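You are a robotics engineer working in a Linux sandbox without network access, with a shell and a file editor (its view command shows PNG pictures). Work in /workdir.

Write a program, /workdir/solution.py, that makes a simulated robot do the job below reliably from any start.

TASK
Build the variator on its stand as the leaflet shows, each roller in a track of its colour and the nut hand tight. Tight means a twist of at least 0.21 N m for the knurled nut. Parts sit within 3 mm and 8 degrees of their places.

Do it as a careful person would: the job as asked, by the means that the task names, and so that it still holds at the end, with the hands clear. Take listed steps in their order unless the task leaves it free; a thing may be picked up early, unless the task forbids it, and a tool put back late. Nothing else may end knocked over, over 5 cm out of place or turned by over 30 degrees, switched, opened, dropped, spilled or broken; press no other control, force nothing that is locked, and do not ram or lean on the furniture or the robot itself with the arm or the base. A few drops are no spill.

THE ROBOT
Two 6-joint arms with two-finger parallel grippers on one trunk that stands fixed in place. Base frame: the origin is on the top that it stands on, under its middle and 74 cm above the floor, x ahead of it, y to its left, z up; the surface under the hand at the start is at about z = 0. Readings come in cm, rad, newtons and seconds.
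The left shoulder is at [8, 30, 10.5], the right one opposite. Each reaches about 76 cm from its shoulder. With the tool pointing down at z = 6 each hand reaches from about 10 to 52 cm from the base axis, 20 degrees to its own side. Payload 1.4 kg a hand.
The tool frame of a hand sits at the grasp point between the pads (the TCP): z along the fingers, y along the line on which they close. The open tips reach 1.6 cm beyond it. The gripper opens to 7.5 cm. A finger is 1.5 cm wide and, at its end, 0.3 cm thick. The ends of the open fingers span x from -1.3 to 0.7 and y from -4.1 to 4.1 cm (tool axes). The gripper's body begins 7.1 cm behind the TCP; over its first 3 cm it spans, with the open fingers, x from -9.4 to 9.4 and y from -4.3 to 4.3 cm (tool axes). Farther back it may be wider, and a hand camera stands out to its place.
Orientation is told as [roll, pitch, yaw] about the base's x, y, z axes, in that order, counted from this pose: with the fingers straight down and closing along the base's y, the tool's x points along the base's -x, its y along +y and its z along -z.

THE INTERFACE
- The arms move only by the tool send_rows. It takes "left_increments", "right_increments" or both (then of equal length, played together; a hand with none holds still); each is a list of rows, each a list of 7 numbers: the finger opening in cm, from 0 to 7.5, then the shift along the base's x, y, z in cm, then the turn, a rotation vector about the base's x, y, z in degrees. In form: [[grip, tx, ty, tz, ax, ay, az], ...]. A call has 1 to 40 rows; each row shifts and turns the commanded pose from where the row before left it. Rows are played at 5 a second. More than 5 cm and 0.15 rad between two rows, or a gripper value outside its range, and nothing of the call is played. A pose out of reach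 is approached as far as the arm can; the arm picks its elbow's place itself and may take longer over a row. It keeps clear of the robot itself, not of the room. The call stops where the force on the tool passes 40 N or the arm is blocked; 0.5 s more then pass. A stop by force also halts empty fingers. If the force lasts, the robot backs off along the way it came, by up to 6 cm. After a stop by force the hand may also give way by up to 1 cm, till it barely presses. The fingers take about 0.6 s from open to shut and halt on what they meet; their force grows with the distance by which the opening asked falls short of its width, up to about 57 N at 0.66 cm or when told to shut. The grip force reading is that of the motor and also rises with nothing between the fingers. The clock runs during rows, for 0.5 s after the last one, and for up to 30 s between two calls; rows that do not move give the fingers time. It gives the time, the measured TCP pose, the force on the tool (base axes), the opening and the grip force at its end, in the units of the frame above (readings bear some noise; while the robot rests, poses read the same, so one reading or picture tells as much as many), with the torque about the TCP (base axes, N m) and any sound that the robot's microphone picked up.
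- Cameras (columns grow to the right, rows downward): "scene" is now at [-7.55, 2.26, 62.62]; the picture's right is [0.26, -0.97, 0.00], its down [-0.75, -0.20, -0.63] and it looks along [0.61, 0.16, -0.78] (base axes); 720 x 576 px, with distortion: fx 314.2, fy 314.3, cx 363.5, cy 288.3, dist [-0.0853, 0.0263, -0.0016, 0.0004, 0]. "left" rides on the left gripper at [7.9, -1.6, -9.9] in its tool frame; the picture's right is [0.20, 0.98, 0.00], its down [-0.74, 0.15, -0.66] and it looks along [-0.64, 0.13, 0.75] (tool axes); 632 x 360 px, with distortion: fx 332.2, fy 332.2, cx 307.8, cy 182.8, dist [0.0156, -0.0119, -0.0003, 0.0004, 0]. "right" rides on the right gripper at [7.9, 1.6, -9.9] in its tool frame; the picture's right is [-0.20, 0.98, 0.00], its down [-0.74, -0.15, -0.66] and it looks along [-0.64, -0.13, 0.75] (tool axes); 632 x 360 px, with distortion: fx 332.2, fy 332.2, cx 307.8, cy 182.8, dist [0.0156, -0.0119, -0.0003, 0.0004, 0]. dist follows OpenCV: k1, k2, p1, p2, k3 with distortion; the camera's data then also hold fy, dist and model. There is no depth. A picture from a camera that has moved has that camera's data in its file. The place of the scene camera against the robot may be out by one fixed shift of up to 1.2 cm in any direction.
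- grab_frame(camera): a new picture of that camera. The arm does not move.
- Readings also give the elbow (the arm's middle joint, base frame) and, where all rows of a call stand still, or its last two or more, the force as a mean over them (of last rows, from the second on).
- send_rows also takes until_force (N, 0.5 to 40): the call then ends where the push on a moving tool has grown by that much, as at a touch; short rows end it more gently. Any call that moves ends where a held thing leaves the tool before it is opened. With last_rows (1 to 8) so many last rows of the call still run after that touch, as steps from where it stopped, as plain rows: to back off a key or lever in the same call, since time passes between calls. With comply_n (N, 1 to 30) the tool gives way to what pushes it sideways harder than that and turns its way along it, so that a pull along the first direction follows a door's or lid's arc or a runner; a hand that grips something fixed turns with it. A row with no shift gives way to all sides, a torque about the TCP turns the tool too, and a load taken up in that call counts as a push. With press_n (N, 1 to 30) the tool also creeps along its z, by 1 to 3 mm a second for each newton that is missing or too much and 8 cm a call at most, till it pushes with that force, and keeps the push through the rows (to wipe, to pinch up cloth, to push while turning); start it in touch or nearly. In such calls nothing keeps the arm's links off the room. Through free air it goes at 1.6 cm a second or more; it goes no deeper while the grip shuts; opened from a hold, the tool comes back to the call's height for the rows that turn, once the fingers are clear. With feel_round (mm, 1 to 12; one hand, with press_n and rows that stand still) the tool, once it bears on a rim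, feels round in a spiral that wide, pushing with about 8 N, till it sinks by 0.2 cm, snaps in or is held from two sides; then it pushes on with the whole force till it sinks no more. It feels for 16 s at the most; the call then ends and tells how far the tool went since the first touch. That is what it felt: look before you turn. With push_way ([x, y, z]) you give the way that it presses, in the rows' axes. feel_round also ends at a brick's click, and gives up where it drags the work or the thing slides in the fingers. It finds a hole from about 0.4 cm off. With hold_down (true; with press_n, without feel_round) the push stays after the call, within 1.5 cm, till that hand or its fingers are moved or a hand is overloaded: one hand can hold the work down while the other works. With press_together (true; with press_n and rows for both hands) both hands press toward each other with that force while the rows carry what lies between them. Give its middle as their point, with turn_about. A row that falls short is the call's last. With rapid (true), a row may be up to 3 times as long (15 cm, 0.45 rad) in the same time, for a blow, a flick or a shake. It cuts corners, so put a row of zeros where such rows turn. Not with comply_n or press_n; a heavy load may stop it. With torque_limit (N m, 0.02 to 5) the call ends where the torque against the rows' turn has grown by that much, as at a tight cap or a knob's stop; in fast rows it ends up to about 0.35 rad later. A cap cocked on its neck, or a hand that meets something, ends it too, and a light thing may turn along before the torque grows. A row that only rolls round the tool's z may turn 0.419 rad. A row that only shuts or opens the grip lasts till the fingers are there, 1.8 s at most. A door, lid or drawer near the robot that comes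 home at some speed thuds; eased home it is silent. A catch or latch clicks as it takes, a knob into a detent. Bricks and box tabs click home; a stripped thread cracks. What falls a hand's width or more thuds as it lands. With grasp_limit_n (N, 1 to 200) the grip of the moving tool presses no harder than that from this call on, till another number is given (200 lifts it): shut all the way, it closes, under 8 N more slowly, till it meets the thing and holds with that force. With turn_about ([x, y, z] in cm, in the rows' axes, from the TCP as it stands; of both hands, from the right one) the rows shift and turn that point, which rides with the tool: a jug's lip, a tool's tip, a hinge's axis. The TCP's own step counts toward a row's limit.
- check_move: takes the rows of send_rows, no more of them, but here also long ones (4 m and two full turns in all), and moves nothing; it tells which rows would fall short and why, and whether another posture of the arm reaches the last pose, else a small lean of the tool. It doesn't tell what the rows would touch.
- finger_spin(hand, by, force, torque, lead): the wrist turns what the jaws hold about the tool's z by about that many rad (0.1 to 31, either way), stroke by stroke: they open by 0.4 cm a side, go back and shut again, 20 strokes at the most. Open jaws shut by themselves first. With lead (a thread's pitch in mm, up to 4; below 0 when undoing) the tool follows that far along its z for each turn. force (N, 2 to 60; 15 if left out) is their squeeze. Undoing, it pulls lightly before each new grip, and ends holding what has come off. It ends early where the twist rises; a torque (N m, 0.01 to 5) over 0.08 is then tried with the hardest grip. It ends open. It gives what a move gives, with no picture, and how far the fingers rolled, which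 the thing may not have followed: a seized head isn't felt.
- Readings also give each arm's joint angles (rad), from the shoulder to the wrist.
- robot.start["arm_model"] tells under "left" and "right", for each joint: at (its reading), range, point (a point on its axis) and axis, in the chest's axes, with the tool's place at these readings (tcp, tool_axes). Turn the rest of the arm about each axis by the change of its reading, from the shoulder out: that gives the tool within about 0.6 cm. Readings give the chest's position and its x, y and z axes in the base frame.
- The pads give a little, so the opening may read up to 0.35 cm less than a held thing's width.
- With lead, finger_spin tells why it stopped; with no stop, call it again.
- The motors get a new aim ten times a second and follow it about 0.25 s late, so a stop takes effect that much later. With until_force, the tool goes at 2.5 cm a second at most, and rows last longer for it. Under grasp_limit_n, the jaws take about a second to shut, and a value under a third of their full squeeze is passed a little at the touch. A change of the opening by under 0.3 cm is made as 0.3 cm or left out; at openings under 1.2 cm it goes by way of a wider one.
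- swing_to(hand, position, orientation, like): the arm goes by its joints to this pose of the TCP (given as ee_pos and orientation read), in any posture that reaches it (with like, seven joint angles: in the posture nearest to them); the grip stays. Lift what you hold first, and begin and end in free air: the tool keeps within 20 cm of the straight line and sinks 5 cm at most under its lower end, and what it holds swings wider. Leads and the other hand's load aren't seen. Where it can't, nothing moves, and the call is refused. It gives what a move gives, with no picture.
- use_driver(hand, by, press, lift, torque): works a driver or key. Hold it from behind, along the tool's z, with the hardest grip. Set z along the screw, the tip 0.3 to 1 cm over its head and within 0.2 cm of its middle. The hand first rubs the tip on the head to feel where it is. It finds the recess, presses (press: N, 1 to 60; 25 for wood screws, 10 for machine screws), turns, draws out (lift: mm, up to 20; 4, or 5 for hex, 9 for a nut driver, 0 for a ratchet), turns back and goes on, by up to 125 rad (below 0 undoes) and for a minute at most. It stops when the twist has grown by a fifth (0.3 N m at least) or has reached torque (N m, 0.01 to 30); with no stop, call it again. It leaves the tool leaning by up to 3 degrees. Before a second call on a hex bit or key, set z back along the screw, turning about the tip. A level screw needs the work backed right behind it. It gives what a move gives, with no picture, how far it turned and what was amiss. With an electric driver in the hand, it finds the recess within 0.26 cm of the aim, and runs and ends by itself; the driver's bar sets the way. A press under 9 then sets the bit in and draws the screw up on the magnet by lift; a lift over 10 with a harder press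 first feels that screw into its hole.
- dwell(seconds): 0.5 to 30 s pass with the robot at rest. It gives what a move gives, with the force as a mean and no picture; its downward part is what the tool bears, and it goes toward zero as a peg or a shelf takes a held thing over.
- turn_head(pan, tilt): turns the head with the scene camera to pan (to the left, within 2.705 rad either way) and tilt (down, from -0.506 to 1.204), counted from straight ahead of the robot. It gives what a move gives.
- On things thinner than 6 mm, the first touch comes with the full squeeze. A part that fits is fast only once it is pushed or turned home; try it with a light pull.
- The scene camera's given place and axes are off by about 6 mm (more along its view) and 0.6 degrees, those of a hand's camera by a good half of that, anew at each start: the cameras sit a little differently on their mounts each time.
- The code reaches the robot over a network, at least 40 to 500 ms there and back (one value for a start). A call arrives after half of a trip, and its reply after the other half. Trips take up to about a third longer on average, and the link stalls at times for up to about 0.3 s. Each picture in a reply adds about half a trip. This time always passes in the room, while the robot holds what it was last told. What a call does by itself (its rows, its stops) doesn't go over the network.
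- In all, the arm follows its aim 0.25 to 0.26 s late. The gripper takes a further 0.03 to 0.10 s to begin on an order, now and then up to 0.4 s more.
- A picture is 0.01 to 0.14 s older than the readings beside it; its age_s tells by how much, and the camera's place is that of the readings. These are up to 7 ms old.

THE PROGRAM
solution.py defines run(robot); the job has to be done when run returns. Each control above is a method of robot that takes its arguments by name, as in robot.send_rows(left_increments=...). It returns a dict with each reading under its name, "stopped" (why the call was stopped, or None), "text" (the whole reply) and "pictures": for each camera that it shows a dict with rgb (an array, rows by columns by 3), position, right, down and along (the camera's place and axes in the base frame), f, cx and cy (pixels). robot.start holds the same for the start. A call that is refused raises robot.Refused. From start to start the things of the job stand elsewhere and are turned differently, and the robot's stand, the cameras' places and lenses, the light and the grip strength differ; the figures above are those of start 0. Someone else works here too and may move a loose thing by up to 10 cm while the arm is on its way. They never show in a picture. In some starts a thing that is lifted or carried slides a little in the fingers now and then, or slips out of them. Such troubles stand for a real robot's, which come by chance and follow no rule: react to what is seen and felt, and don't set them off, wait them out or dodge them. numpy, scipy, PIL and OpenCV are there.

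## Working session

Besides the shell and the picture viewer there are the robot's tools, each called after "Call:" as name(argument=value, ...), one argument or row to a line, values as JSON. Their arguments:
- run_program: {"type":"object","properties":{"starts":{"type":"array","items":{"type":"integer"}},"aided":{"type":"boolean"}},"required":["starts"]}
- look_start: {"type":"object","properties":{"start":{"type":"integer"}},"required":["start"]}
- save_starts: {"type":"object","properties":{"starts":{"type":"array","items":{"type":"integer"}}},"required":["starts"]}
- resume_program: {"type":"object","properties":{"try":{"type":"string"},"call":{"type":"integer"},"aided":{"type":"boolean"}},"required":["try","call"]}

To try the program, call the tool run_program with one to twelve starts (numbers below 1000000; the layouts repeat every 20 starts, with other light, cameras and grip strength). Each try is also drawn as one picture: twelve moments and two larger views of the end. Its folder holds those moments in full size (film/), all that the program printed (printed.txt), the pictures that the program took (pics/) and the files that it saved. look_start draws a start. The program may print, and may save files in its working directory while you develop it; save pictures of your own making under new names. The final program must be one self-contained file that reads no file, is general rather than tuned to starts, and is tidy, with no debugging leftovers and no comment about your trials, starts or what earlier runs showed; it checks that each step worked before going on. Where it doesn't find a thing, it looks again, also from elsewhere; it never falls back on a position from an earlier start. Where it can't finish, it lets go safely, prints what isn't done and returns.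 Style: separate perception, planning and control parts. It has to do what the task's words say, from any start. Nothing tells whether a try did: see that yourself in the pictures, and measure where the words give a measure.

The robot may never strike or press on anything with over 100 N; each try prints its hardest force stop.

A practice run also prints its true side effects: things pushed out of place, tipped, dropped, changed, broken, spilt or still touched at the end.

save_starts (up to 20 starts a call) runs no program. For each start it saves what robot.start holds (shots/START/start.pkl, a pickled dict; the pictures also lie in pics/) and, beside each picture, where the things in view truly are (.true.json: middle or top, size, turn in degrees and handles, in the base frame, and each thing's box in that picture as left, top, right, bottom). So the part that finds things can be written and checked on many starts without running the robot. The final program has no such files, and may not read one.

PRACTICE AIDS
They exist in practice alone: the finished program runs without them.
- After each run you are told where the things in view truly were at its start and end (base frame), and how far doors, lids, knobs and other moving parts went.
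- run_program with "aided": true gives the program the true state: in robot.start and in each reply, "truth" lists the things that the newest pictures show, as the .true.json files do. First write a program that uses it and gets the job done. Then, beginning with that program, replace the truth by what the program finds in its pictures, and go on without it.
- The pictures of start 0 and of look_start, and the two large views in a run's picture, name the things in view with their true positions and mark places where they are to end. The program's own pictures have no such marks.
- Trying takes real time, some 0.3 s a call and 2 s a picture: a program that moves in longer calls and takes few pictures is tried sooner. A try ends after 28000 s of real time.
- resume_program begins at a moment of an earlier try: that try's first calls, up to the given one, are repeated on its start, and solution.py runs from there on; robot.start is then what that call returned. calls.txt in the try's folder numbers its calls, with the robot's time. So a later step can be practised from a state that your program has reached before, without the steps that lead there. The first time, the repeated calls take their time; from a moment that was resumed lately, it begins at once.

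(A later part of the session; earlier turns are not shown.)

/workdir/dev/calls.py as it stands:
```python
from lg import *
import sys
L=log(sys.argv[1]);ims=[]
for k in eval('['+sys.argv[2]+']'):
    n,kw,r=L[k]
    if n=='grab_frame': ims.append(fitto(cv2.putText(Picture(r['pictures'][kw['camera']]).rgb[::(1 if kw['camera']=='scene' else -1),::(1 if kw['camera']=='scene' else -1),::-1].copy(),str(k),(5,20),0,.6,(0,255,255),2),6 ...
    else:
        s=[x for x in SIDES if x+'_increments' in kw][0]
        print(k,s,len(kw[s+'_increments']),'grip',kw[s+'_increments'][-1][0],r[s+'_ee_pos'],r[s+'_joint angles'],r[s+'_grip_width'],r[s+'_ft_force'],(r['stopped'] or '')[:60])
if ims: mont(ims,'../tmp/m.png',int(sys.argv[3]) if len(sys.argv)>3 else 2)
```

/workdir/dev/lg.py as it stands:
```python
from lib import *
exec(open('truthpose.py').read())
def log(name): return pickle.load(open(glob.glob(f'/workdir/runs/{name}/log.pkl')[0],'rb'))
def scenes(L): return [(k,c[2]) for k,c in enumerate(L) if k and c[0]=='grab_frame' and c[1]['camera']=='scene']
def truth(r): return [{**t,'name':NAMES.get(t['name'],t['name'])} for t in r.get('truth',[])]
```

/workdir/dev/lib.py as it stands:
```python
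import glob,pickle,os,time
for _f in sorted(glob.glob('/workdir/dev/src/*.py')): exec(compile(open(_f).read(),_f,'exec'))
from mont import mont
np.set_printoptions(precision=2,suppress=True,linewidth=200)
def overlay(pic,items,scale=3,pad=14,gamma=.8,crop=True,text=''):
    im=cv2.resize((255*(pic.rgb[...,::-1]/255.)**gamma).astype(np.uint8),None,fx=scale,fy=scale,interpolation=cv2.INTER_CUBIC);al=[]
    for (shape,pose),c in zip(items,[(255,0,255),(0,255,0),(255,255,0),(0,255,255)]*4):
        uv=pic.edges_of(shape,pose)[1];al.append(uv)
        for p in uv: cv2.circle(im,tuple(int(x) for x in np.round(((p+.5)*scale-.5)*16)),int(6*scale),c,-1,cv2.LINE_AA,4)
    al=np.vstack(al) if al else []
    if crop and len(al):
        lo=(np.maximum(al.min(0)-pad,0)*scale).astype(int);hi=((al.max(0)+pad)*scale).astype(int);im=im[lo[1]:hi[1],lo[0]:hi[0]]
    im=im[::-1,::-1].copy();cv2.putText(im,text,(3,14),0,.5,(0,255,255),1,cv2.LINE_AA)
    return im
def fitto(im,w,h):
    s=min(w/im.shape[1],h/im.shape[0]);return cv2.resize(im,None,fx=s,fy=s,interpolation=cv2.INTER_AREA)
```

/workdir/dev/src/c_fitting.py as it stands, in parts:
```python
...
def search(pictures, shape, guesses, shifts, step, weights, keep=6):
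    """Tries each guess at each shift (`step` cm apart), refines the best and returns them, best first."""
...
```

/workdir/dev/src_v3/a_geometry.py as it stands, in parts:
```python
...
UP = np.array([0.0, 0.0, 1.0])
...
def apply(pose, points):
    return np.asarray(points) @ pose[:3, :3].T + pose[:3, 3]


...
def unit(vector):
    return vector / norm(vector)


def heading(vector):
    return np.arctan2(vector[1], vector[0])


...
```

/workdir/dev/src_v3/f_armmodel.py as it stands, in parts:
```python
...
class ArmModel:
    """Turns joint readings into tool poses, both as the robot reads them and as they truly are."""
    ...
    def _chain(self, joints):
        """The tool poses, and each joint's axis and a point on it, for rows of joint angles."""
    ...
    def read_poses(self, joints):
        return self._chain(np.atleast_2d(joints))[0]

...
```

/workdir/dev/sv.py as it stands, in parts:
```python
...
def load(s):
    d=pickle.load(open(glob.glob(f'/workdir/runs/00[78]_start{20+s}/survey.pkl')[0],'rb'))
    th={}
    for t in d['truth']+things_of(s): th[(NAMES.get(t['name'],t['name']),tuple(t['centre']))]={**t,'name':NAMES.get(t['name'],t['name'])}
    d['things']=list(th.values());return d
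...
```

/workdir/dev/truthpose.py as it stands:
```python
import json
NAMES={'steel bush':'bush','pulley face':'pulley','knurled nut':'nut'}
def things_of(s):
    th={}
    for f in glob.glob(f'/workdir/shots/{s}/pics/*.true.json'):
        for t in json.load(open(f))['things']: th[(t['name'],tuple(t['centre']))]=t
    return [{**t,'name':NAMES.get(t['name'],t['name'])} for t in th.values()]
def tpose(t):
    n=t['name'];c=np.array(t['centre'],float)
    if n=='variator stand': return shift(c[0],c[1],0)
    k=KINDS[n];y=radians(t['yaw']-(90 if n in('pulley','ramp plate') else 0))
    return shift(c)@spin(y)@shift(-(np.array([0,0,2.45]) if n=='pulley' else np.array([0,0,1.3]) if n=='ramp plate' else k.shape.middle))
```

Call:
run_program(
  starts=[13],
  aided=true,
)

```text
start 13: the program ran to its end; ended at 109 s after 450 calls; force stops 0; side effects: none; picture: runs/016_start13/film.png
truly, at the start (base frame, cm): variator stand middle [30.1, -2.9, 4.6], turned -91.0 degrees; steel bush middle [23.1, 17.3, 2.9], turned -73.0 degrees; pulley face middle [42.1, 17.5, 3.9], turned -89.0 degrees; ramp plate middle [31.8, 33.8, 2.2], turned 37.0 degrees; red roller middle [45.5, -19.0, 1.9], turned 0.0 degrees; blue roller middle [38.5, -19.0, 1.9], turned 0.0 degrees; red roller middle [45.5, -26.0, 1.9], turned 0.0 degrees; blue roller middle [38.5, -26.0, 1.9], turned 0.0 degrees; red roller middle [45.5, -33.0, 1.9], turned 0.0 degrees; blue roller middle [38.5, -33.0, 1.9], turned 0.0 degrees; slide piece middle [30.6, -14.4, 1.7], turned 149.0 degrees; slide piece middle [25.9, -18.7, 1.7], turned 123.0 degrees; slide piece middle [24.6, -30.1, 1.7], turned 39.0 degrees; knurled nut middle [31.6, -33.6, 1.7], turned 92.0 degrees;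 roller parts board middle [36.0, -27.5, 0.8], turned -90.0 degrees; pulley parts board middle [35.5, 21.8, 1.8], turned -89.0 degrees
truly, at the end (base frame, cm): variator stand middle [30.1, -2.9, 4.6], turned -91.0 degrees; steel bush middle [23.1, 17.3, 2.9], turned -73.0 degrees; pulley face middle [42.1, 17.5, 3.9], turned -89.0 degrees; ramp plate middle [31.8, 33.8, 2.2], turned 37.0 degrees; red roller middle [45.5, -19.0, 1.9], turned 0.0 degrees; blue roller middle [38.5, -19.0, 1.9], turned 0.0 degrees; red roller middle [45.5, -26.0, 1.9], turned 0.0 degrees; blue roller middle [38.5, -26.0, 1.9], turned 0.0 degrees; red roller middle [45.5, -33.0, 1.9], turned 0.0 degrees; blue roller middle [38.5, -33.0, 1.9], turned 0.0 degrees; slide piece middle [30.6, -14.4, 1.7], turned 149.0 degrees; slide piece middle [25.9, -18.7, 1.7], turned 123.0 degrees; slide piece middle [24.6, -30.1, 1.7], turned 39.0 degrees; knurled nut middle [31.6, -33.6, 1.7], turned 92.0 degrees; pulley parts board middle [35.5, 21.8, 1.8], turned -89.0 degrees; roller parts board middle [36.0, -27.5, 0.8], turned -90.0 degrees
446 left hand would fall short: row 33, 34, 35, 36, 37, 38, 39 (row 33: the arm would meet the robot's body; short by 0.4 cm and 0.0 rad; no clear posture reaches the last pose from here) left hand would fall short: row 4, 5, 6, 7, 8, 9, 10, 11, 12, 13, 14, 15, 16, 17, 18, 19, 20, 21, 22, 23, 24 (row 4: the arm would meet the robot's body; short by 0.6 cm and 0.017 rad; another posture of the arm reaches the last pose)
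The variator is built.
real 240 cpu 8 calls 451
```

```bash
cd /workdir/dev; cat > u6.py <<'E'
from lg import *
import re,collections
L=log('016_start13');m=ArmModel(L[0],'left');out=pickle.load(open('../runs/016_start13/self.pkl','rb'))
S=[];why=collections.Counter()
for i,J,w,t in out:
    g=re.search(r'\(row (\d+): (.*?);',t)
    if not g: why['free']+=1;S.append((i,J,None,w));continue
    n=int(g[1]);why[(i<340,i<440,g[2][:28],n>4)]+=1
    if n>4 and ('body' in g[2] or 'other arm' in g[2]): S.append((i,J[:n-4],J[n-4],w))
if __name__=='__main__':
    print(why);print(m.points,m.zero)
    for i,F,B,w in [s for s in S if s[2] is not None and s[0]<340][:34]:
        P=m.read_poses(B)[0];q=apply(P,[[0,0,1.55],[7.9,-1.6,-9.9],[0,0,-9],[0,0,-16]])-m.base
        print(B,w,' r',norm(q[:,:2],axis=1).round(1),'z',q[:,2].round(1),'az %.2f'%heading(q[0]))
E
python u6.py
```

```text
Counter({(True, True, 'the arm would meet the robot', True): 226, 'free': 143, (False, True, 'the arm would meet the robot', True): 60, (False, False, 'the arm would meet the robot', True): 9, (False, False, 'the arm would meet the other', True): 5, (False, False, 'the arm would meet the robot', False): 2, (True, True, 'the arm would meet the robot', False): 1})
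[[ 6.02 30.    6.4 ]
 [ 8.02 29.98 10.49]
 [19.51 29.91 34.26]
 [44.7  29.74 35.51]
 [48.46 29.71 28.01]
 [44.42 29.73 24.58]] [0.01 0.45 1.31 1.41 1.57 0.01]
[-1.19  0.04  2.39  1.21  1.3   0.46] 2.9  r [10.9 12.2 14.  16.7] z [ 2.7 16.6 11.6 17.6] az 0.53
[-0.45 -0.28  2.44  1.24  1.34  0.68] 7.5  r [10.9 12.4 12.2 13.5] z [ 4.4 17.9 14.3 20.9] az -0.22
[ 0.59 -0.84  2.7   1.06  2.22  1.23] 7.5  r [13.6 10.8  9.6  8.8] z [ 2.6  6.6 10.8 16.3] az 0.00
[ 0.7  -0.74  2.38  1.16  1.61  0.11] 2.9  r [13.6  3.7 10.   7.7] z [ 8.7 16.8 18.6 25.2] az -0.68
[ 0.55 -0.28  2.45  1.09  1.55  0.17] 7.5  r [10.9  6.1 12.2 13. ] z [ 2.1 14.4 12.6 19.5] az -0.66
[-0.45 -0.69  2.41  1.4   1.01 -1.53] 4.5  r [12.3 11.1 10.6 11. ] z [ 8.1 13.6 17.  22.9] az -0.05
[ 0.64 -0.21  2.52  1.01  1.36  0.87] 7.5  r [13.6 15.3 14.2 15. ] z [ 0.6 13.8 10.8 17.5] az -1.18
[ 0.94 -0.63  2.45  1.18  1.15 -1.25] 4.5  r [14.2 11.5 12.5 12.2] z [ 5.8 12.8 15.4 21.7] az -1.20
[ 0.04 -0.69  2.44  1.26  1.47 -0.67] 2.9  r [10.3  6.   9.1  8.5] z [ 6.4 16.4 16.8 23.7] az 0.04
[-0.83  0.02  2.4   1.15  1.48  0.19] 4.5  r [ 9.   8.1 13.1 16. ] z [ 1.  14.8 10.6 16.9] az 0.55
[-0.84 -0.43  2.53  1.08  1.56  0.31] 4.5  r [10.3  6.4 10.6 10.8] z [ 1.9 13.6 12.5 19.5] az 0.69
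[-0.31 -0.7   2.33  1.45  1.58  0.08] 7.5  r [7.  2.9 6.4 6. ] z [ 9.5 20.5 20.1 27. ] az 0.27
[ 0.82 -0.51  2.64  0.54  1.53 -0.09] 7.5  r [20.8  8.5 16.  12.9] z [ 0.9  7.5 10.2 16.5] az -0.84
[0.72 0.05 2.48 1.13 1.43 0.24] 4.5  r [ 7.   7.8 11.4 14.7] z [ 0.4 14.3  9.5 15.5] az -1.27
[ 0.94 -0.66  2.32  1.38  1.47 -0.79] 7.5  r [10.3  7.3  9.5  9. ] z [ 9.2 19.4 19.6 26.5] az -0.82
[ 0.04 -0.29  2.43  1.21  1.54  0.17] 2.9  r [ 9.   5.5 11.1 12.5] z [ 3.6 16.4 13.9 20.8] az -0.19
[-0.29 -0.44  2.48  1.13  1.53  0.87] 2.9  r [12.3 13.4 12.5 12.6] z [ 3.3 15.1 13.8 20.8] az -0.05
[ 0.93 -0.57  2.49  1.16  1.74  1.24] 4.5  r [12.9 15.6 12.6 12.5] z [ 3.8 13.7 14.2 21.1] az -1.01
[-0.13 -0.68  2.68  0.98  1.37 -0.87] 2.9  r [11.6  7.8 10.1  9.3] z [ 0.3  9.4 10.5 17.3] az 0.11
[ 0.71  0.    2.34  1.29  1.66 -0.16] 7.5  r [ 8.3  6.4 13.1 16.3] z [ 3.8 17.6 13.  19.2] az -0.44
[ 1.02 -0.78  2.44  1.29  1.78  0.85] 2.9  r [10.3  9.8  8.6  7.8] z [ 7.  15.8 17.1 23.8] az -0.97
[-0.12 -0.61  2.46  1.32  1.42 -1.75] 7.5  r [12.3 16.6 12.8 13.3] z [ 5.1 15.2 15.5 22.4] az 0.25
[ 0.32 -0.63  2.33  1.51  1.23 -1.77] 2.9  r [10.9 14.7 11.5 12.5] z [ 8.7 16.7 18.6 25.1] az -0.51
[ 0.97 -0.32  2.5   0.73  1.57 -0.01] 7.5  r [18.8  8.6 16.4 14.8] z [ 0.6  9.9 10.8 17.7] az -0.97
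[-0.29 -0.27  2.38  1.02  1.57  0.02] 7.5  r [14.9  7.2 14.8 14.7] z [ 2.8 14.2 13.3 20.3] az 0.28
[-0.69 -0.52  2.65  0.56  1.55 -0.05] 2.9  r [20.1  8.  15.5 12.5] z [ 0.6  7.5 10.1 16.4] az 0.68
[-0.15 -0.48  2.58  1.02  1.6   0.94] 7.5  r [12.3 13.5 12.1 12. ] z [ 1.  12.1 11.5 18.5] az -0.09
[ 0.79 -0.45  2.46  1.15  1.54  1.09] 4.5  r [13.6 16.1 13.6 13.7] z [ 4.  15.7 14.5 21.5] az -1.13
[ 1.42  0.48  1.78  1.31  1.67 -0.21] 4.5  r [22.8 20.  27.  29.8] z [ 1.6 15.3 11.2 17.6] az -1.30
[-0.55 -0.61  2.54  1.13  1.88  1.33] 2.9  r [12.9 15.3 12.2 12.2] z [ 3.1 11.4 13.1 19.7] az 0.66
[-0.2  -0.74  2.7   0.52  1.58  0.02] 7.5  r [21.5  8.4 14.9 10.6] z [ 3.4  7.6 11.7 17.2] az 0.21
[-0.33 -0.72  2.56  1.1   1.33 -0.85] 7.5  r [12.3  7.4 10.2  9.2] z [ 3.7 12.1 13.7 20.4] az 0.24
[ 0.5   0.06  2.33  1.23  1.59 -0.03] 4.5  r [ 9.   7.3 13.8 17.1] z [ 2.4 16.2 11.8 18. ] az -0.44
[-0.32 -0.63  2.54  0.91  1.67  0.28] 2.9  r [15.5  6.8 12.3 10.1] z [ 3.6 11.9 13.6 20.2] az 0.35
```

```bash
cd /workdir/dev; cat > u7.py <<'E'
from u6 import *
Bj=np.array([s[2] for s in S if s[2] is not None]);Bi=np.array([s[0] for s in S if s[2] is not None]);Bw=np.array([s[3] for s in S if s[2] is not None])
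Fj=np.vstack([s[1][::-1][::3] for s in S]);Fw=np.hstack([[s[3]]*len(s[1][::-1][::3]) for s in S])
def seg(p,a,b):
    d=b-a;t=np.clip(((p-a)*d).sum(-1)/(d*d).sum(-1),0,1);return norm(p-a-t[...,None]*d,axis=-1)
cache={}
def parts(x,J):
    if id(J) not in cache: cache[id(J)]=m._chain(J)
    P,ax,pt=cache[id(J)];H=x[:16].reshape(4,4)
    h=np.einsum('nij,kj->nki',P[:,:3,:3],H[:,:3])+P[:,None,:3,3]
    sh,el=pt[:,1,None],pt[:,2,None];b=m.base
    D=np.stack([seg(h,b,b+x[16]*UP)-x[17],seg(h,sh,el)-x[18],seg(h,np.array([x[19],0,0]),np.array([x[19],0,60]))-x[20],seg(h,b*[1,-1,1],b*[1,-1,1]+x[16]*UP)-x[17]-x[21]],-1)
    return D-H[:,3,None]
x0=np.r_[9,-1,-10,3, -7,0,-9,3, 0,0,-1,2.5, 0,0,-11,5, 10,5.5,5,-2.5,4,0.]
def res(x):
    b=parts(x,Bj).min((1,2));f=parts(x,Fj).min((1,2))
    return np.r_[b+.25,2*np.minimum(f,0),(x-x0)*.15]
x=least_squares(res,x0,loss='soft_l1',f_scale=.5).x
print(x[:16].reshape(4,4),x[16:]);D=parts(x,Bj);b=D.min((1,2));f=parts(x,Fj).min((1,2))
print('boundary',np.percentile(b,[0,5,25,50,75,95,99,100]),'free',np.percentile(f,[0,1,5]))
print(collections.Counter(map(lambda i:tuple(map(int,np.unravel_index(i,(4,4)))),D.reshape(len(D),-1).argmin(1))))
for k in np.argsort(-b)[:8]: print(Bi[k],Bj[k],Bw[k],b[k].round(1),m.read_poses(Bj[k])[0][:3,3].round(0))
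T=np.array([[0.84,-0.81,2.35,1.02,1.64,-0.17],[1.78,0.03,1.87,1.4,1.83,-0.35],[0.19,-0.43,2.35,1.,1.41,-0.29],[-0.42,-0.56,2.47,1.22,1.57,0.56],[0.64,-0.65,2.35,1.36,1.86,1.34],[0.7,-0.57,2.23,1.45,1.57,0.64],[-0.72,-0.58,2.66,1.28,0.87,0.75]])
print(parts(x,T).min((1,2)))
E
python u7.py
```

```text
[[  8.32  -1.74 -11.89   1.08]
 [ -6.74  -0.08 -10.11   2.96]
 [  0.32  -4.58  -2.55   0.68]
 [ -3.13   0.02  -7.55   6.51]] [8.6  6.53 4.73 0.97 0.62 1.06]
boundary [-4.83 -0.99 -0.39  0.12  0.85  3.08  4.45  5.29] free [-4.2  -0.27  0.68]
Counter({(3, 1): 112, (0, 1): 67, (3, 2): 44, (2, 1): 22, (3, 3): 14, (0, 0): 13, (2, 0): 11, (0, 2): 7, (1, 2): 4, (3, 0): 3, (2, 2): 3})
463 [ 1.57  0.71  1.36  1.21  1.77 -0.98] 2.9 5.3 [13. -8.  2.]
413 [ 1.58  0.56  1.61  1.09  1.95 -1.27] 7.5 4.8 [16. -6.  3.]
375 [ 1.42  0.24  2.09  1.12  1.68 -0.34] 4.5 4.8 [12. 11.  2.]
518 [ 1.61  0.83  1.18  1.37  1.81 -0.75] 7.5 4.4 [11. -8.  2.]
358 [ 1.55  0.5   1.71  1.13  1.98 -1.13] 4.5 4.4 [17. -2.  4.]
414 [ 1.26 -0.56  2.69  0.53  1.9   0.54] 7.5 4.0 [15. 12.  2.]
423 [ 1.59  0.48  1.65  1.02  1.75 -1.56] 2.9 3.8 [13. -8.  3.]
409 [ 1.43 -0.11  2.37  0.89  1.53  1.22] 7.5 3.8 [4. 9. 2.]
[ 0.65 -1.    0.97 -0.49  1.38  2.49 -2.17]
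```

```bash
cd /workdir/dev; cat > u7.py <<'E'
from u6 import *
import sys
T=np.array([[0.84,-0.81,2.35,1.02,1.64,-0.17],[0.19,-0.43,2.35,1.,1.41,-0.29],[-0.42,-0.56,2.47,1.22,1.57,0.56],[0.64,-0.65,2.35,1.36,1.86,1.34],[0.7,-0.57,2.23,1.45,1.57,0.64],[0.47,-0.67,2.41,1.23,1.7,-0.61]])
Bj=np.array([s[2] for s in S if s[2] is not None]);Bi=np.array([s[0] for s in S if s[2] is not None]);Bw=np.array([s[3] for s in S if s[2] is not None])
Fj=np.vstack([s[1][::-1][::3] for s in S])
k=Bj[:,0]>1.15
print('big yaw',np.c_[Bj[k][:,:3],m.read_poses(Bj[k])[:,:3,3]][np.argsort(Bj[k,0])][::3].round(1).tolist(),'free max',np.percentile(Fj[:,0],[99,100]))
Bi=Bi[~k];Bj=Bj[~k];Fj=Fj[Fj[:,0]<1.15]
def seg(p,a,b):
    d=b-a;t=np.clip(((p-a)*d).sum(-1)/(d*d).sum(-1),0,1);return norm(p-a-t[...,None]*d,axis=-1)
cache={};N=int(sys.argv[1])
def parts(x,J):
    if id(J) not in cache: cache[id(J)]=m._chain(J)
    P,ax,pt=cache[id(J)];H=x[:4*N].reshape(N,4);y=x[4*N:]
    h=np.einsum('nij,kj->nki',P[:,:3,:3],H[:,:3])+P[:,None,:3,3]
    sh,el=pt[:,1,None],pt[:,2,None];b=m.base;side=ax[:,1,None];fw=np.cross(side,unit(UP)*0+(el-sh)/26.4)
    D=np.stack([seg(h,b,b+y[0]*UP)-y[1],seg(h,sh+y[5]*fw,el+y[6]*fw)-y[2],norm(h-sh,axis=-1)-y[7],seg(h,np.array([y[3],0,0]),np.array([y[3],0,60]))-y[4]],-1)
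    return D-H[:,3,None]
rng=np.random.default_rng(1);best=None
for it in range(6):
    x0=np.r_[np.array([9,-1,-10,2, 0,0,-1,2.5, 0,0,-9,4, 4,0,-8,3,0,0,-16,4,-6,0,-9,2])[:4*N], 8,6.5,5,-2.5,4,0,0,6.]
    def res(x):
        b=parts(x,Bj).min((1,2));f=parts(x,Fj).min((1,2))
        return np.r_[b+.25,2*np.minimum(f,0),(x-x0)*.1]
    r=least_squares(res,x0+rng.normal(size=len(x0))*(it>0),loss='soft_l1',f_scale=.7,max_nfev=60)
    if best is None or r.cost<best.cost: best=r
x=best.x
print(x[:4*N].reshape(N,4),x[4*N:]);D=parts(x,Bj);b=D.min((1,2));f=parts(x,Fj).min((1,2))
print('boundary',np.percentile(b,[0,5,25,50,75,95,99,100]),'free',np.percentile(f,[0,1,5]))
print(collections.Counter(map(lambda i:tuple(map(int,np.unravel_index(i,(N,4)))),D.reshape(len(D),-1).argmin(1))))
for k in np.argsort(-b)[:4]: print(Bi[k],Bj[k],b[k].round(1),m.read_poses(Bj[k])[0][:3,3].round(0))
print(parts(x,T).min((1,2)))
E
python u7.py 5
```

```text
big yaw [[1.2, -0.7, 2.3, 11.6, 21.4, 11.3], [1.2, -0.7, 2.5, 10.1, 18.7, 5.2], [1.3, -0.3, 2.4, 15.1, 23.7, 8.1], [1.3, -0.0, 2.2, 14.2, 7.9, 2.8], [1.3, 0.8, 1.0, 16.7, -24.5, 4.4], [1.4, 0.1, 2.1, 6.9, 4.8, 2.4], [1.4, 0.4, 1.7, 6.4, -3.3, 4.6], [1.4, -0.1, 2.3, 9.2, 1.1, 4.4], [1.4, 0.0, 2.2, 10.3, 1.2, 1.9], [1.4, 0.7, 1.2, 11.3, -19.5, 2.4], [1.4, 0.6, 1.5, 12.0, -17.5, 2.1], [1.4, 1.0, 0.6, 13.5, -19.1, 6.1], [1.4, 0.2, 1.8, 5.5, -1.5, 5.6], [1.5, 0.5, 1.5, 6.3, -2.7, 5.0], [1.5, 0.4, 1.6, 4.2, -8.3, 4.3], [1.5, -0.0, 2.3, 9.9, 1.6, 2.1], [1.5, -0.2, 2.4, 8.2, 9.0, 3.5], [1.5, 0.8, 0.9, 13.5, -14.6, 5.4], [1.5, -0.5, 2.3, 10.1, 21.2, 9.1], [1.5, -0.1, 2.4, 9.1, 5.1, 2.2], [1.5, 0.2, 1.9, 5.9, -0.8, 5.1], [1.5, 0.5, 1.7, 17.2, -1.8, 3.7], [1.6, 0.1, 1.8, 8.2, 5.8, 11.6], [1.6, 0.7, 1.4, 12.8, -8.2, 1.9], [1.6, 0.7, 1.3, 8.5, -14.0, 3.7], [1.6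, 0.4, 1.6, 3.8, -6.0, 6.5], [1.6, 0.8, 1.2, 11.4, -7.8, 1.8], [1.6, 0.1, 1.9, 8.2, 2.5, 9.6], [1.7, 0.4, 1.8, 8.0, -2.2, 1.8], [1.7, -0.1, 2.3, 8.1, 10.9, 2.9], [1.8, -0.2, 2.4, 11.1, 21.0, 7.8]] free max [1.66 2.54]
[[  6.77  -1.68 -11.53   1.44]
 [ -3.83   0.09  -1.21   4.17]
 [ -1.25  -3.14  -7.74   2.13]
 [ -1.31   4.03  -7.39   1.42]
 [  2.1   -0.3  -18.39   2.88]] [12.27  5.81  3.4  -2.5   4.01  3.13 -0.58  4.81]
boundary [-1.33 -0.68 -0.38 -0.17  0.09  1.21  2.17  2.63] free [-1.31 -0.03  0.45]
Counter({(0, 1): 68, (3, 1): 57, (2, 1): 41, (1, 1): 30, (0, 0): 4, (3, 2): 3, (4, 1): 3, (0, 2): 2, (1, 0): 1})
94 [ 0.74 -0.14  2.32  1.25  1.35  0.62] 2.6 [11. 18.  6.]
221 [ 0.72 -0.49  2.64  0.91  0.89 -1.44] 2.3 [12. 15.  2.]
211 [ 0.92 -0.12  2.41  1.16  1.45  0.36] 2.2 [ 9. 20.  4.]
311 [ 0.87 -0.34  2.5   1.16  1.07 -1.93] 1.8 [12. 16.  3.]
[ 0.37  0.57 -0.32  0.95  0.83  0.53]
```

```bash
cd /workdir/dev; cat > u8.py <<'E'
from u6 import *
T=np.array([[0.84,-0.81,2.35,1.02,1.64,-0.17],[0.19,-0.43,2.35,1.,1.41,-0.29],[-0.42,-0.56,2.47,1.22,1.57,0.56],[0.64,-0.65,2.35,1.36,1.86,1.34],[0.7,-0.57,2.23,1.45,1.57,0.64],[0.47,-0.67,2.41,1.23,1.7,-0.61]])
Bj=np.vstack([[s[2] for s in S if s[2] is not None],T]);Fj=np.vstack([s[1][::-1][::3] for s in S])
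Bj=Bj[Bj[:,0]<1.35];Fj=Fj[Fj[:,0]<1.35]
def seg(p,a,b):
    d=b-a;t=np.clip(((p-a)*d).sum(-1)/(d*d).sum(-1),0,1);return norm(p-a-t[...,None]*d,axis=-1)
cache={}
def balls(x): return np.array([[x[0],0,x[1],x[2]],[x[3],0,x[4],x[5]],[x[6],x[7],x[8],x[9]],[x[6],-x[7],x[8],x[9]]])
def parts(x,J):
    if id(J) not in cache: cache[id(J)]=m._chain(J)
    P,ax,pt=cache[id(J)];H=balls(x);y=x[10:]
    h=np.einsum('nij,kj->nki',P[:,:3,:3],H[:,:3])+P[:,None,:3,3]
    sh,el=pt[:,1,None],pt[:,2,None];b=m.base
    D=np.stack([seg(h,b,b+y[0]*UP)-y[1],seg(h,sh,el)-y[2],seg(h,np.array([y[3],0,0]),np.array([y[3],0,60]))-y[4],seg(h,np.array([y[5],-30,y[6]]),np.array([y[5],30,y[6]]))-y[7]],-1)
    return D-H[:,3,None]
rng=np.random.default_rng(1);best=None
for it in range(8):
    x0=np.r_[8,-11,3, -2,-1,4, -1,3,-7,3, 10,6,4,-2.5,4,0,10,3.]
    def res(x):
        b=parts(x,Bj).min((1,2));f=parts(x,Fj).min((1,2))
        return np.r_[b+.25+np.maximum(b,0),2*np.minimum(f,0),(x-x0)*.2]
    r=least_squares(res,x0+rng.normal(size=len(x0))*(it>0),loss='soft_l1',f_scale=1,max_nfev=60)
    if best is None or r.cost<best.cost: best=r
x=best.x.round(1)
print(balls(x),x[10:]);D=parts(x,Bj);b=D.min((1,2));f=parts(x,Fj).min((1,2))
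print('boundary',np.percentile(b,[0,5,25,50,75,95,99,100]),'free',np.percentile(f,[0,1,5]))
print(collections.Counter(map(lambda i:tuple(map(int,np.unravel_index(i,(4,4)))),D.reshape(len(D),-1).argmin(1))))
for k in np.argsort(-b)[:4]: print(Bj[k],b[k].round(1),m.read_poses(Bj[k])[0][:3,3].round(0))
print(parts(x,T).min((1,2)))
E
python u8.py
```

```text
[[ 10.3   0.  -11.   -0.3]
 [ -1.    0.   -1.2   2.5]
 [ -0.9   3.6  -4.3   2.4]
 [ -0.9  -3.6  -4.3   2.4]] [ 9.8  6.9  3.7 -1.   1.8 11.6  7.4 -1.6]
boundary [-1.79 -1.21 -0.53 -0.19  0.37  1.55  2.13  2.26] free [-1.71 -0.4   0.29]
Counter({(2, 0): 73, (3, 0): 55, (0, 0): 34, (0, 1): 28, (3, 3): 18, (2, 3): 8, (1, 0): 8, (1, 3): 6})
[-0.13 -0.59  2.4   1.16  1.48 -0.5 ] 2.3 [18. 32.  8.]
[ 0.6  -0.68  2.38  1.2   1.42 -0.54] 2.2 [16. 23.  9.]
[ 0.47 -0.77  2.63  0.86  1.16 -0.73] 2.2 [18. 19.  5.]
[-0.66 -0.6   2.48  0.89  1.34 -0.52] 2.0 [21. 40.  7.]
[ 1.22  1.75 -0.75  0.21  1.53  0.43]
```

```bash
cd /workdir/dev; python - <<'E'
s=open('u8.py').read()
s=s.replace("[x[0],0,x[1],x[2]]","[x[0],-1.6,x[1],x[2]]").replace("-y[7]],-1)","+99],-1)").replace("x0=np.r_[8,-11,3,","x0=np.r_[8,-11,2,").replace("(x-x0)*.2","(x-x0)*.6")
open('u9.py','w').write(s)
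E
python u9.py
```

```text
[[  7.6  -1.6 -12.    1.6]
 [ -2.4   0.   -1.    4.3]
 [ -0.7   4.9  -6.2   1.7]
 [ -0.7  -4.9  -6.2   1.7]] [11.   5.6  4.9  5.7 -1.   0.  10.   3. ]
boundary [-1.76 -0.87 -0.52 -0.22  0.23  1.54  2.67 16.35] free [-1.49 -0.19  0.53]
Counter({(0, 1): 86, (2, 1): 70, (3, 1): 43, (1, 1): 22, (1, 0): 2, (0, 0): 2, (0, 2): 2, (1, 2): 2, (3, 2): 1})
[ 1.33  0.82  1.05  0.73  1.31 -0.4 ] 16.4 [ 17. -25.   4.]
[ 1.26 -0.56  2.69  0.53  1.9   0.54] 3.8 [15. 12.  2.]
[ 1.19 -0.38  2.52  1.11  1.85  1.95] 2.7 [12. 16.  2.]
[ 0.74 -0.14  2.32  1.25  1.35  0.62] 2.5 [11. 18.  6.]
[ 0.69  1.   -0.32  0.6   1.12  0.57]
```

```bash
cd /workdir; for s in 20 22 29 34 23; do echo "== $s"; grep -E "first|twice|plan|hover|confirm|SETBACK|STOPPED|wide|register|nut |lower" runs/015_start$s/notes.txt | sed 's/ col 1.00//' | awk '{a[++n]=$0} /SETBACK the (ramp|nut is not on|assembly|red roller is not seen)/{for(i=n-4;i<=n;i++) if(!(i in p)){print a[i];p[i]=1}; m=3; next} m>0{print;p[n]=1;m--}' | cut -c1-130; done
```

```text
== 20
[72] plan pulley left 5 0.56 lean [15.   15.19] [26.64 12.55  2.97] [-0.13  0.05  2.06  0.76  1.55 -0.12  0.75 -0.09  2.12  0.83  
[74]   hover 0.65 [-0.   -0.11  0.03  0.28 -0.44 -0.26] #37
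[82]     wide register 0.19 0.2
[82]     register 0.19 [0.04 0.02 0.03 0.2  0.03 0.  ]
[82] SETBACK the assembly is not where it was
[84]     lower 0.13 [-0.11 -0.    1.23  0.18 -0.13 -0.07] [0.3, 0.4, 2.9]
[91]     register 0.48 [ 0.09  0.05  0.02  0.1  -0.09  0.  ]
[91]   first pulley 0.1 [26.42 14.47  7.15] 9.66 #40 col 0.69
[95] plan pulley left 5 0.68 lean [22.   22.16] [26.73 12.6   3.  ] [-0.29  0.76  1.13  0.86  1.67  0.22  0.72 -0.2   2.23  0.72  
[97]   hover 0.66 [-0.01 -0.2   0.08  0.71 -0.55 -0.24] #44
[106]     wide register 0.19 0.19
[106]     register 0.19 [-0.01 -0.11  0.03  0.09  0.13  0.  ]
[106] SETBACK the assembly is not where it was
[108]     lower -0.05 [ 0.09  0.1   0.86  0.29 -0.14 -0.  ] [-0.8, 0.0, 5.3]
[115]     register 0.48 [-0.02 -0.02  0.   -0.03  0.04  0.  ]
[115]   first pulley 0.09 [26.21 14.3   7.05] 9.15 #47 col 0.70
[353]     lower 0.09 [-0.17  0.17  0.23  0.28  0.31 -0.02] [0.3, -0.1, 1.3]
[354]     lower -0.45 [-0.21  0.12  0.19  0.07  0.11 -0.13] [0.9, -0.8, 5.9]
[359]     register 0.56 [ 0.06  0.04 -0.05  0.12 -0.05  0.31]
[359] confirm ramp plate 0.51 [ 0.01  0.01  0.01  0.18 -2.19  0.19] 0.06 #104
[359] SETBACK the ramp plate is not seen in its seat
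[363]     wide register 0.26 0.26
[363]     register 0.26 [-0.07 -0.09  0.03  0.07  0.07 -0.51]
[363]   first ramp plate 0.63 [26.63 12.75  7.4 ] 0.55 #105
== 22
[462]     register 0.55 [-0.02 -0.02  0.06 -0.16 -0.01 -0.08]
[469]     lower 0.21 [-0.19  0.07  0.82  0.57 -0.21  0.29] [0.1, 1.6, 3.5]
[476]     register 0.54 [ 0.01 -0.11 -0.03 -0.07  0.47 -0.04]
[476]   nut 0.1 [-0.    0.01  0.01  0.04 -0.03  0.  ] #133 col 0.38
[476] SETBACK the nut is not on the shaft
[480]     register 0.57 [ 0.06 -0.14 -0.05  0.34 -0.58 -0.3 ]
[480]   first nut 0.58 [24.97 11.39  8.35] 29.67 #134
[482]     register 0.55 [ 0.1   0.15  0.07 -0.05  0.21  0.36]
== 29
[432]     register 0.56 [-0.02 -0.02 -0.03 -0.    0.11 -0.09]
[439]     lower 0.11 [-0.05 -0.02  0.81 -0.17 -0.08 -0.16] [0.3, 0.0, 4.3]
[445]     register 0.56 [-0.08 -0.03  0.04  0.19 -0.24  0.1 ]
[445]   nut 0.15 [-0.    0.    1.16  0.06  0.07 -0.  ] #122 col 0.59
[445] SETBACK the nut is not on the shaft
[449]     register 0.62 [ 0.02 -0.11 -0.    0.22 -0.02 -0.16]
[449]   first nut 0.54 [30.91 15.68  8.51] 15.65 #123
[451]     register 0.58 [ 0.09  0.12 -0.04 -0.17 -0.12  0.2 ]
== 34
[148]     lower 0.2 [ 0.05  0.03  0.2  -0.31 -0.06  0.01] [-0.4, -0.7, 0.1]
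[149]     lower -0.45 [ 0.05  0.04 -0.17 -0.27 -0.17 -0.03] [0.9, -0.8, 3.7]
[154]     register 0.58 [ 0.01 -0.08 -0.02  0.16  0.05  1.49]
[154] confirm red roller 0.46 [ 0.08  0.32  0.   -0.05 -0.21 -1.57] 2.57 #55
[154] SETBACK the red roller is not seen in its seat
[158]     register 0.59 [-0.03  0.01 -0.01 -0.01  0.07 -0.09]
[158]   first red roller 0.55 [29.76 -5.92  4.62] 4.23 #56
[160]     register 0.59 [ 0.01  0.01 -0.   -0.09 -0.22  0.07]
== 23
[323]     lower 0.19 [-0.13  0.15  0.19 -0.39 -0.76 -0.02] [0.7, -0.8, 0.4]
[324]     lower -0.45 [-0.12  0.16  0.17 -0.98 -1.49  0.07] [1.5, -1.3, 4.3]
[329]     register 0.57 [ 0.1   0.05 -0.06  0.21  0.21  0.31]
[329] confirm ramp plate 0.55 [ 0.02 -0.03  0.02  0.04 -1.97  0.29] 0.08 #93
[329] SETBACK the ramp plate is not seen in its seat
[333]     wide register 0.33 0.33
[333]     register 0.33 [ 0.03  0.02 -0.   -0.2  -0.23 -0.11]
[333]   first ramp plate 0.69 [25.47 11.96  7.3 ] 0.34 #94
```

```bash
cd /workdir/dev; python calls.py 015_start20 "82,106" >/dev/null; cp ../tmp/m.png ../tmp/a.png; python calls.py 015_start22 "462,468,469,470,471,472,473,474,475,476" | cut -c1-150; cp ../tmp/m.png ../tmp/b.png; python calls.py 015_start29 "432,445" >/dev/null; python -c "
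import cv2,numpy as np
cv2.imwrite('../tmp/m.png',np.vstack([cv2.imread('../tmp/'+x+'.png') for x in 'abm']))"; grep -E "^\[(43[0-9]|44[0-5])\]" ../runs/015_start29/notes.txt | cut -c1-150;  grep -E "^\[(46[0-9]|47[0-6])\]" ../runs/015_start22/notes.txt | cut -c1-150
```

```text
468 right 2 grip 0.0 [25.6, 7.28, 12.69] [1.072, 0.461, 0.0, 1.239, 1.145, 1.414, -0.473] 3.07 [-0.9, -1.7, -0.9] 
469 right 8 grip 0.0 [25.47, 7.25, 12.11] [1.073, 0.438, 0.0, 1.3, 1.093, 1.412, -0.471] 3.07 [0.1, 1.6, 3.5] 
470 right 11 grip 0.0 [25.2, 7.99, 12.17] [1.103, 0.429, 0.0, 1.312, 1.061, 1.7, 0.517] 3.07 [-0.4, -1.3, 0.0] 
471 right 1 grip 0.0 [25.33, 7.93, 12.23] [1.098, 0.419, 0.0, 1.328, 1.045, 1.698, 0.517] 3.07 [1.1, 2.4, 0.0] 
472 right 2 grip 3.7699999999999996 [25.32, 7.95, 12.23] [1.1, 0.419, 0.0, 1.328, 1.045, 1.698, 0.513] 3.8 [-0.9, 0.6, -1.0] 
473 right 2 grip 3.7699999999999996 [25.33, 7.96, 13.21] [1.098, 0.426, 0.0, 1.278, 1.091, 1.695, 0.513] 3.8 [0.3, 0.8, 0.2] 
474 right 26 grip 3.7699999999999996 [41.29, -29.82, 42.1] [0.003, -0.606, 0.0, 2.105, -0.199, 1.567, 0.005] 3.8 [0.0, -0.3, 1.5] 
475 left 28 grip 4.300000000000001 [26.57, 7.46, 11.25] [0.716, 0.195, 0.0, 1.655, 1.316, 1.609, 1.239] 4.26 [1.8, -1.0, 0.3] 
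[430]     held fits 0.56 0.55 [-0.01  0.    0.01  0.22 -0.42 -0.13] [ 0.09  0.   -0.11  0.38 -0.   -0.24]
[430]   held 0.56 #120 col 1.00
[430]     register 0.55 [ 0.08  0.18  0.06 -0.41  0.07  0.25]
[432]     held fits 0.56 0.56 [ 0.01  0.01 -0.01  0.33 -0.11 -0.2 ] [ 0.05  0.   -0.06  0.35  0.2  -0.22]
[432]   held 0.56 #121 col 1.00
[432]     register 0.56 [-0.02 -0.02 -0.03 -0.    0.11 -0.09]
[438]     settled [0. 0.] [-0.01 -0.1  -0.09  0.05  0.15 -0.1 ]
[439]     lower 0.11 [-0.05 -0.02  0.81 -0.17 -0.08 -0.16] [0.3, 0.0, 4.3]
[443]   stroke left 25 0.0
[445]     register 0.56 [-0.08 -0.03  0.04  0.19 -0.24  0.1 ]
[445]   nut 0.15 [-0.    0.    1.16  0.06  0.07 -0.  ] #122 col 0.59
[445] SETBACK the nut is not on the shaft
[460]     held fits 0.53 0.57 [-0.02 -0.01  0.02  0.17  0.14 -0.1 ] [ 0.05 -0.01 -0.09  0.1   2.55 -0.06]
[460]   held 0.53 #131 col 1.00
[460]     register 0.55 [-0.07  0.14 -0.09 -0.28 -0.27  0.32]
[462]     held fits 0.59 0.6 [-0.05 -0.01  0.05  0.11  0.99 -0.06] [-0.02 -0.01 -0.    0.02  1.63 -0.01]
[462]   held 0.59 #132 col 1.00
[462]     register 0.55 [-0.02 -0.02  0.06 -0.16 -0.01 -0.08]
[468]     settled [0. 0.] [-0.07  0.1   0.01 -0.28  0.19  0.29]
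[469]     lower 0.21 [-0.19  0.07  0.82  0.57 -0.21  0.29] [0.1, 1.6, 3.5]
[473]   stroke left 25 0.0
[476]     register 0.54 [ 0.01 -0.11 -0.03 -0.07  0.47 -0.04]
[476]   nut 0.1 [-0.    0.01  0.01  0.04 -0.03  0.  ] #133 col 0.38
[476] SETBACK the nut is not on the shaft
```

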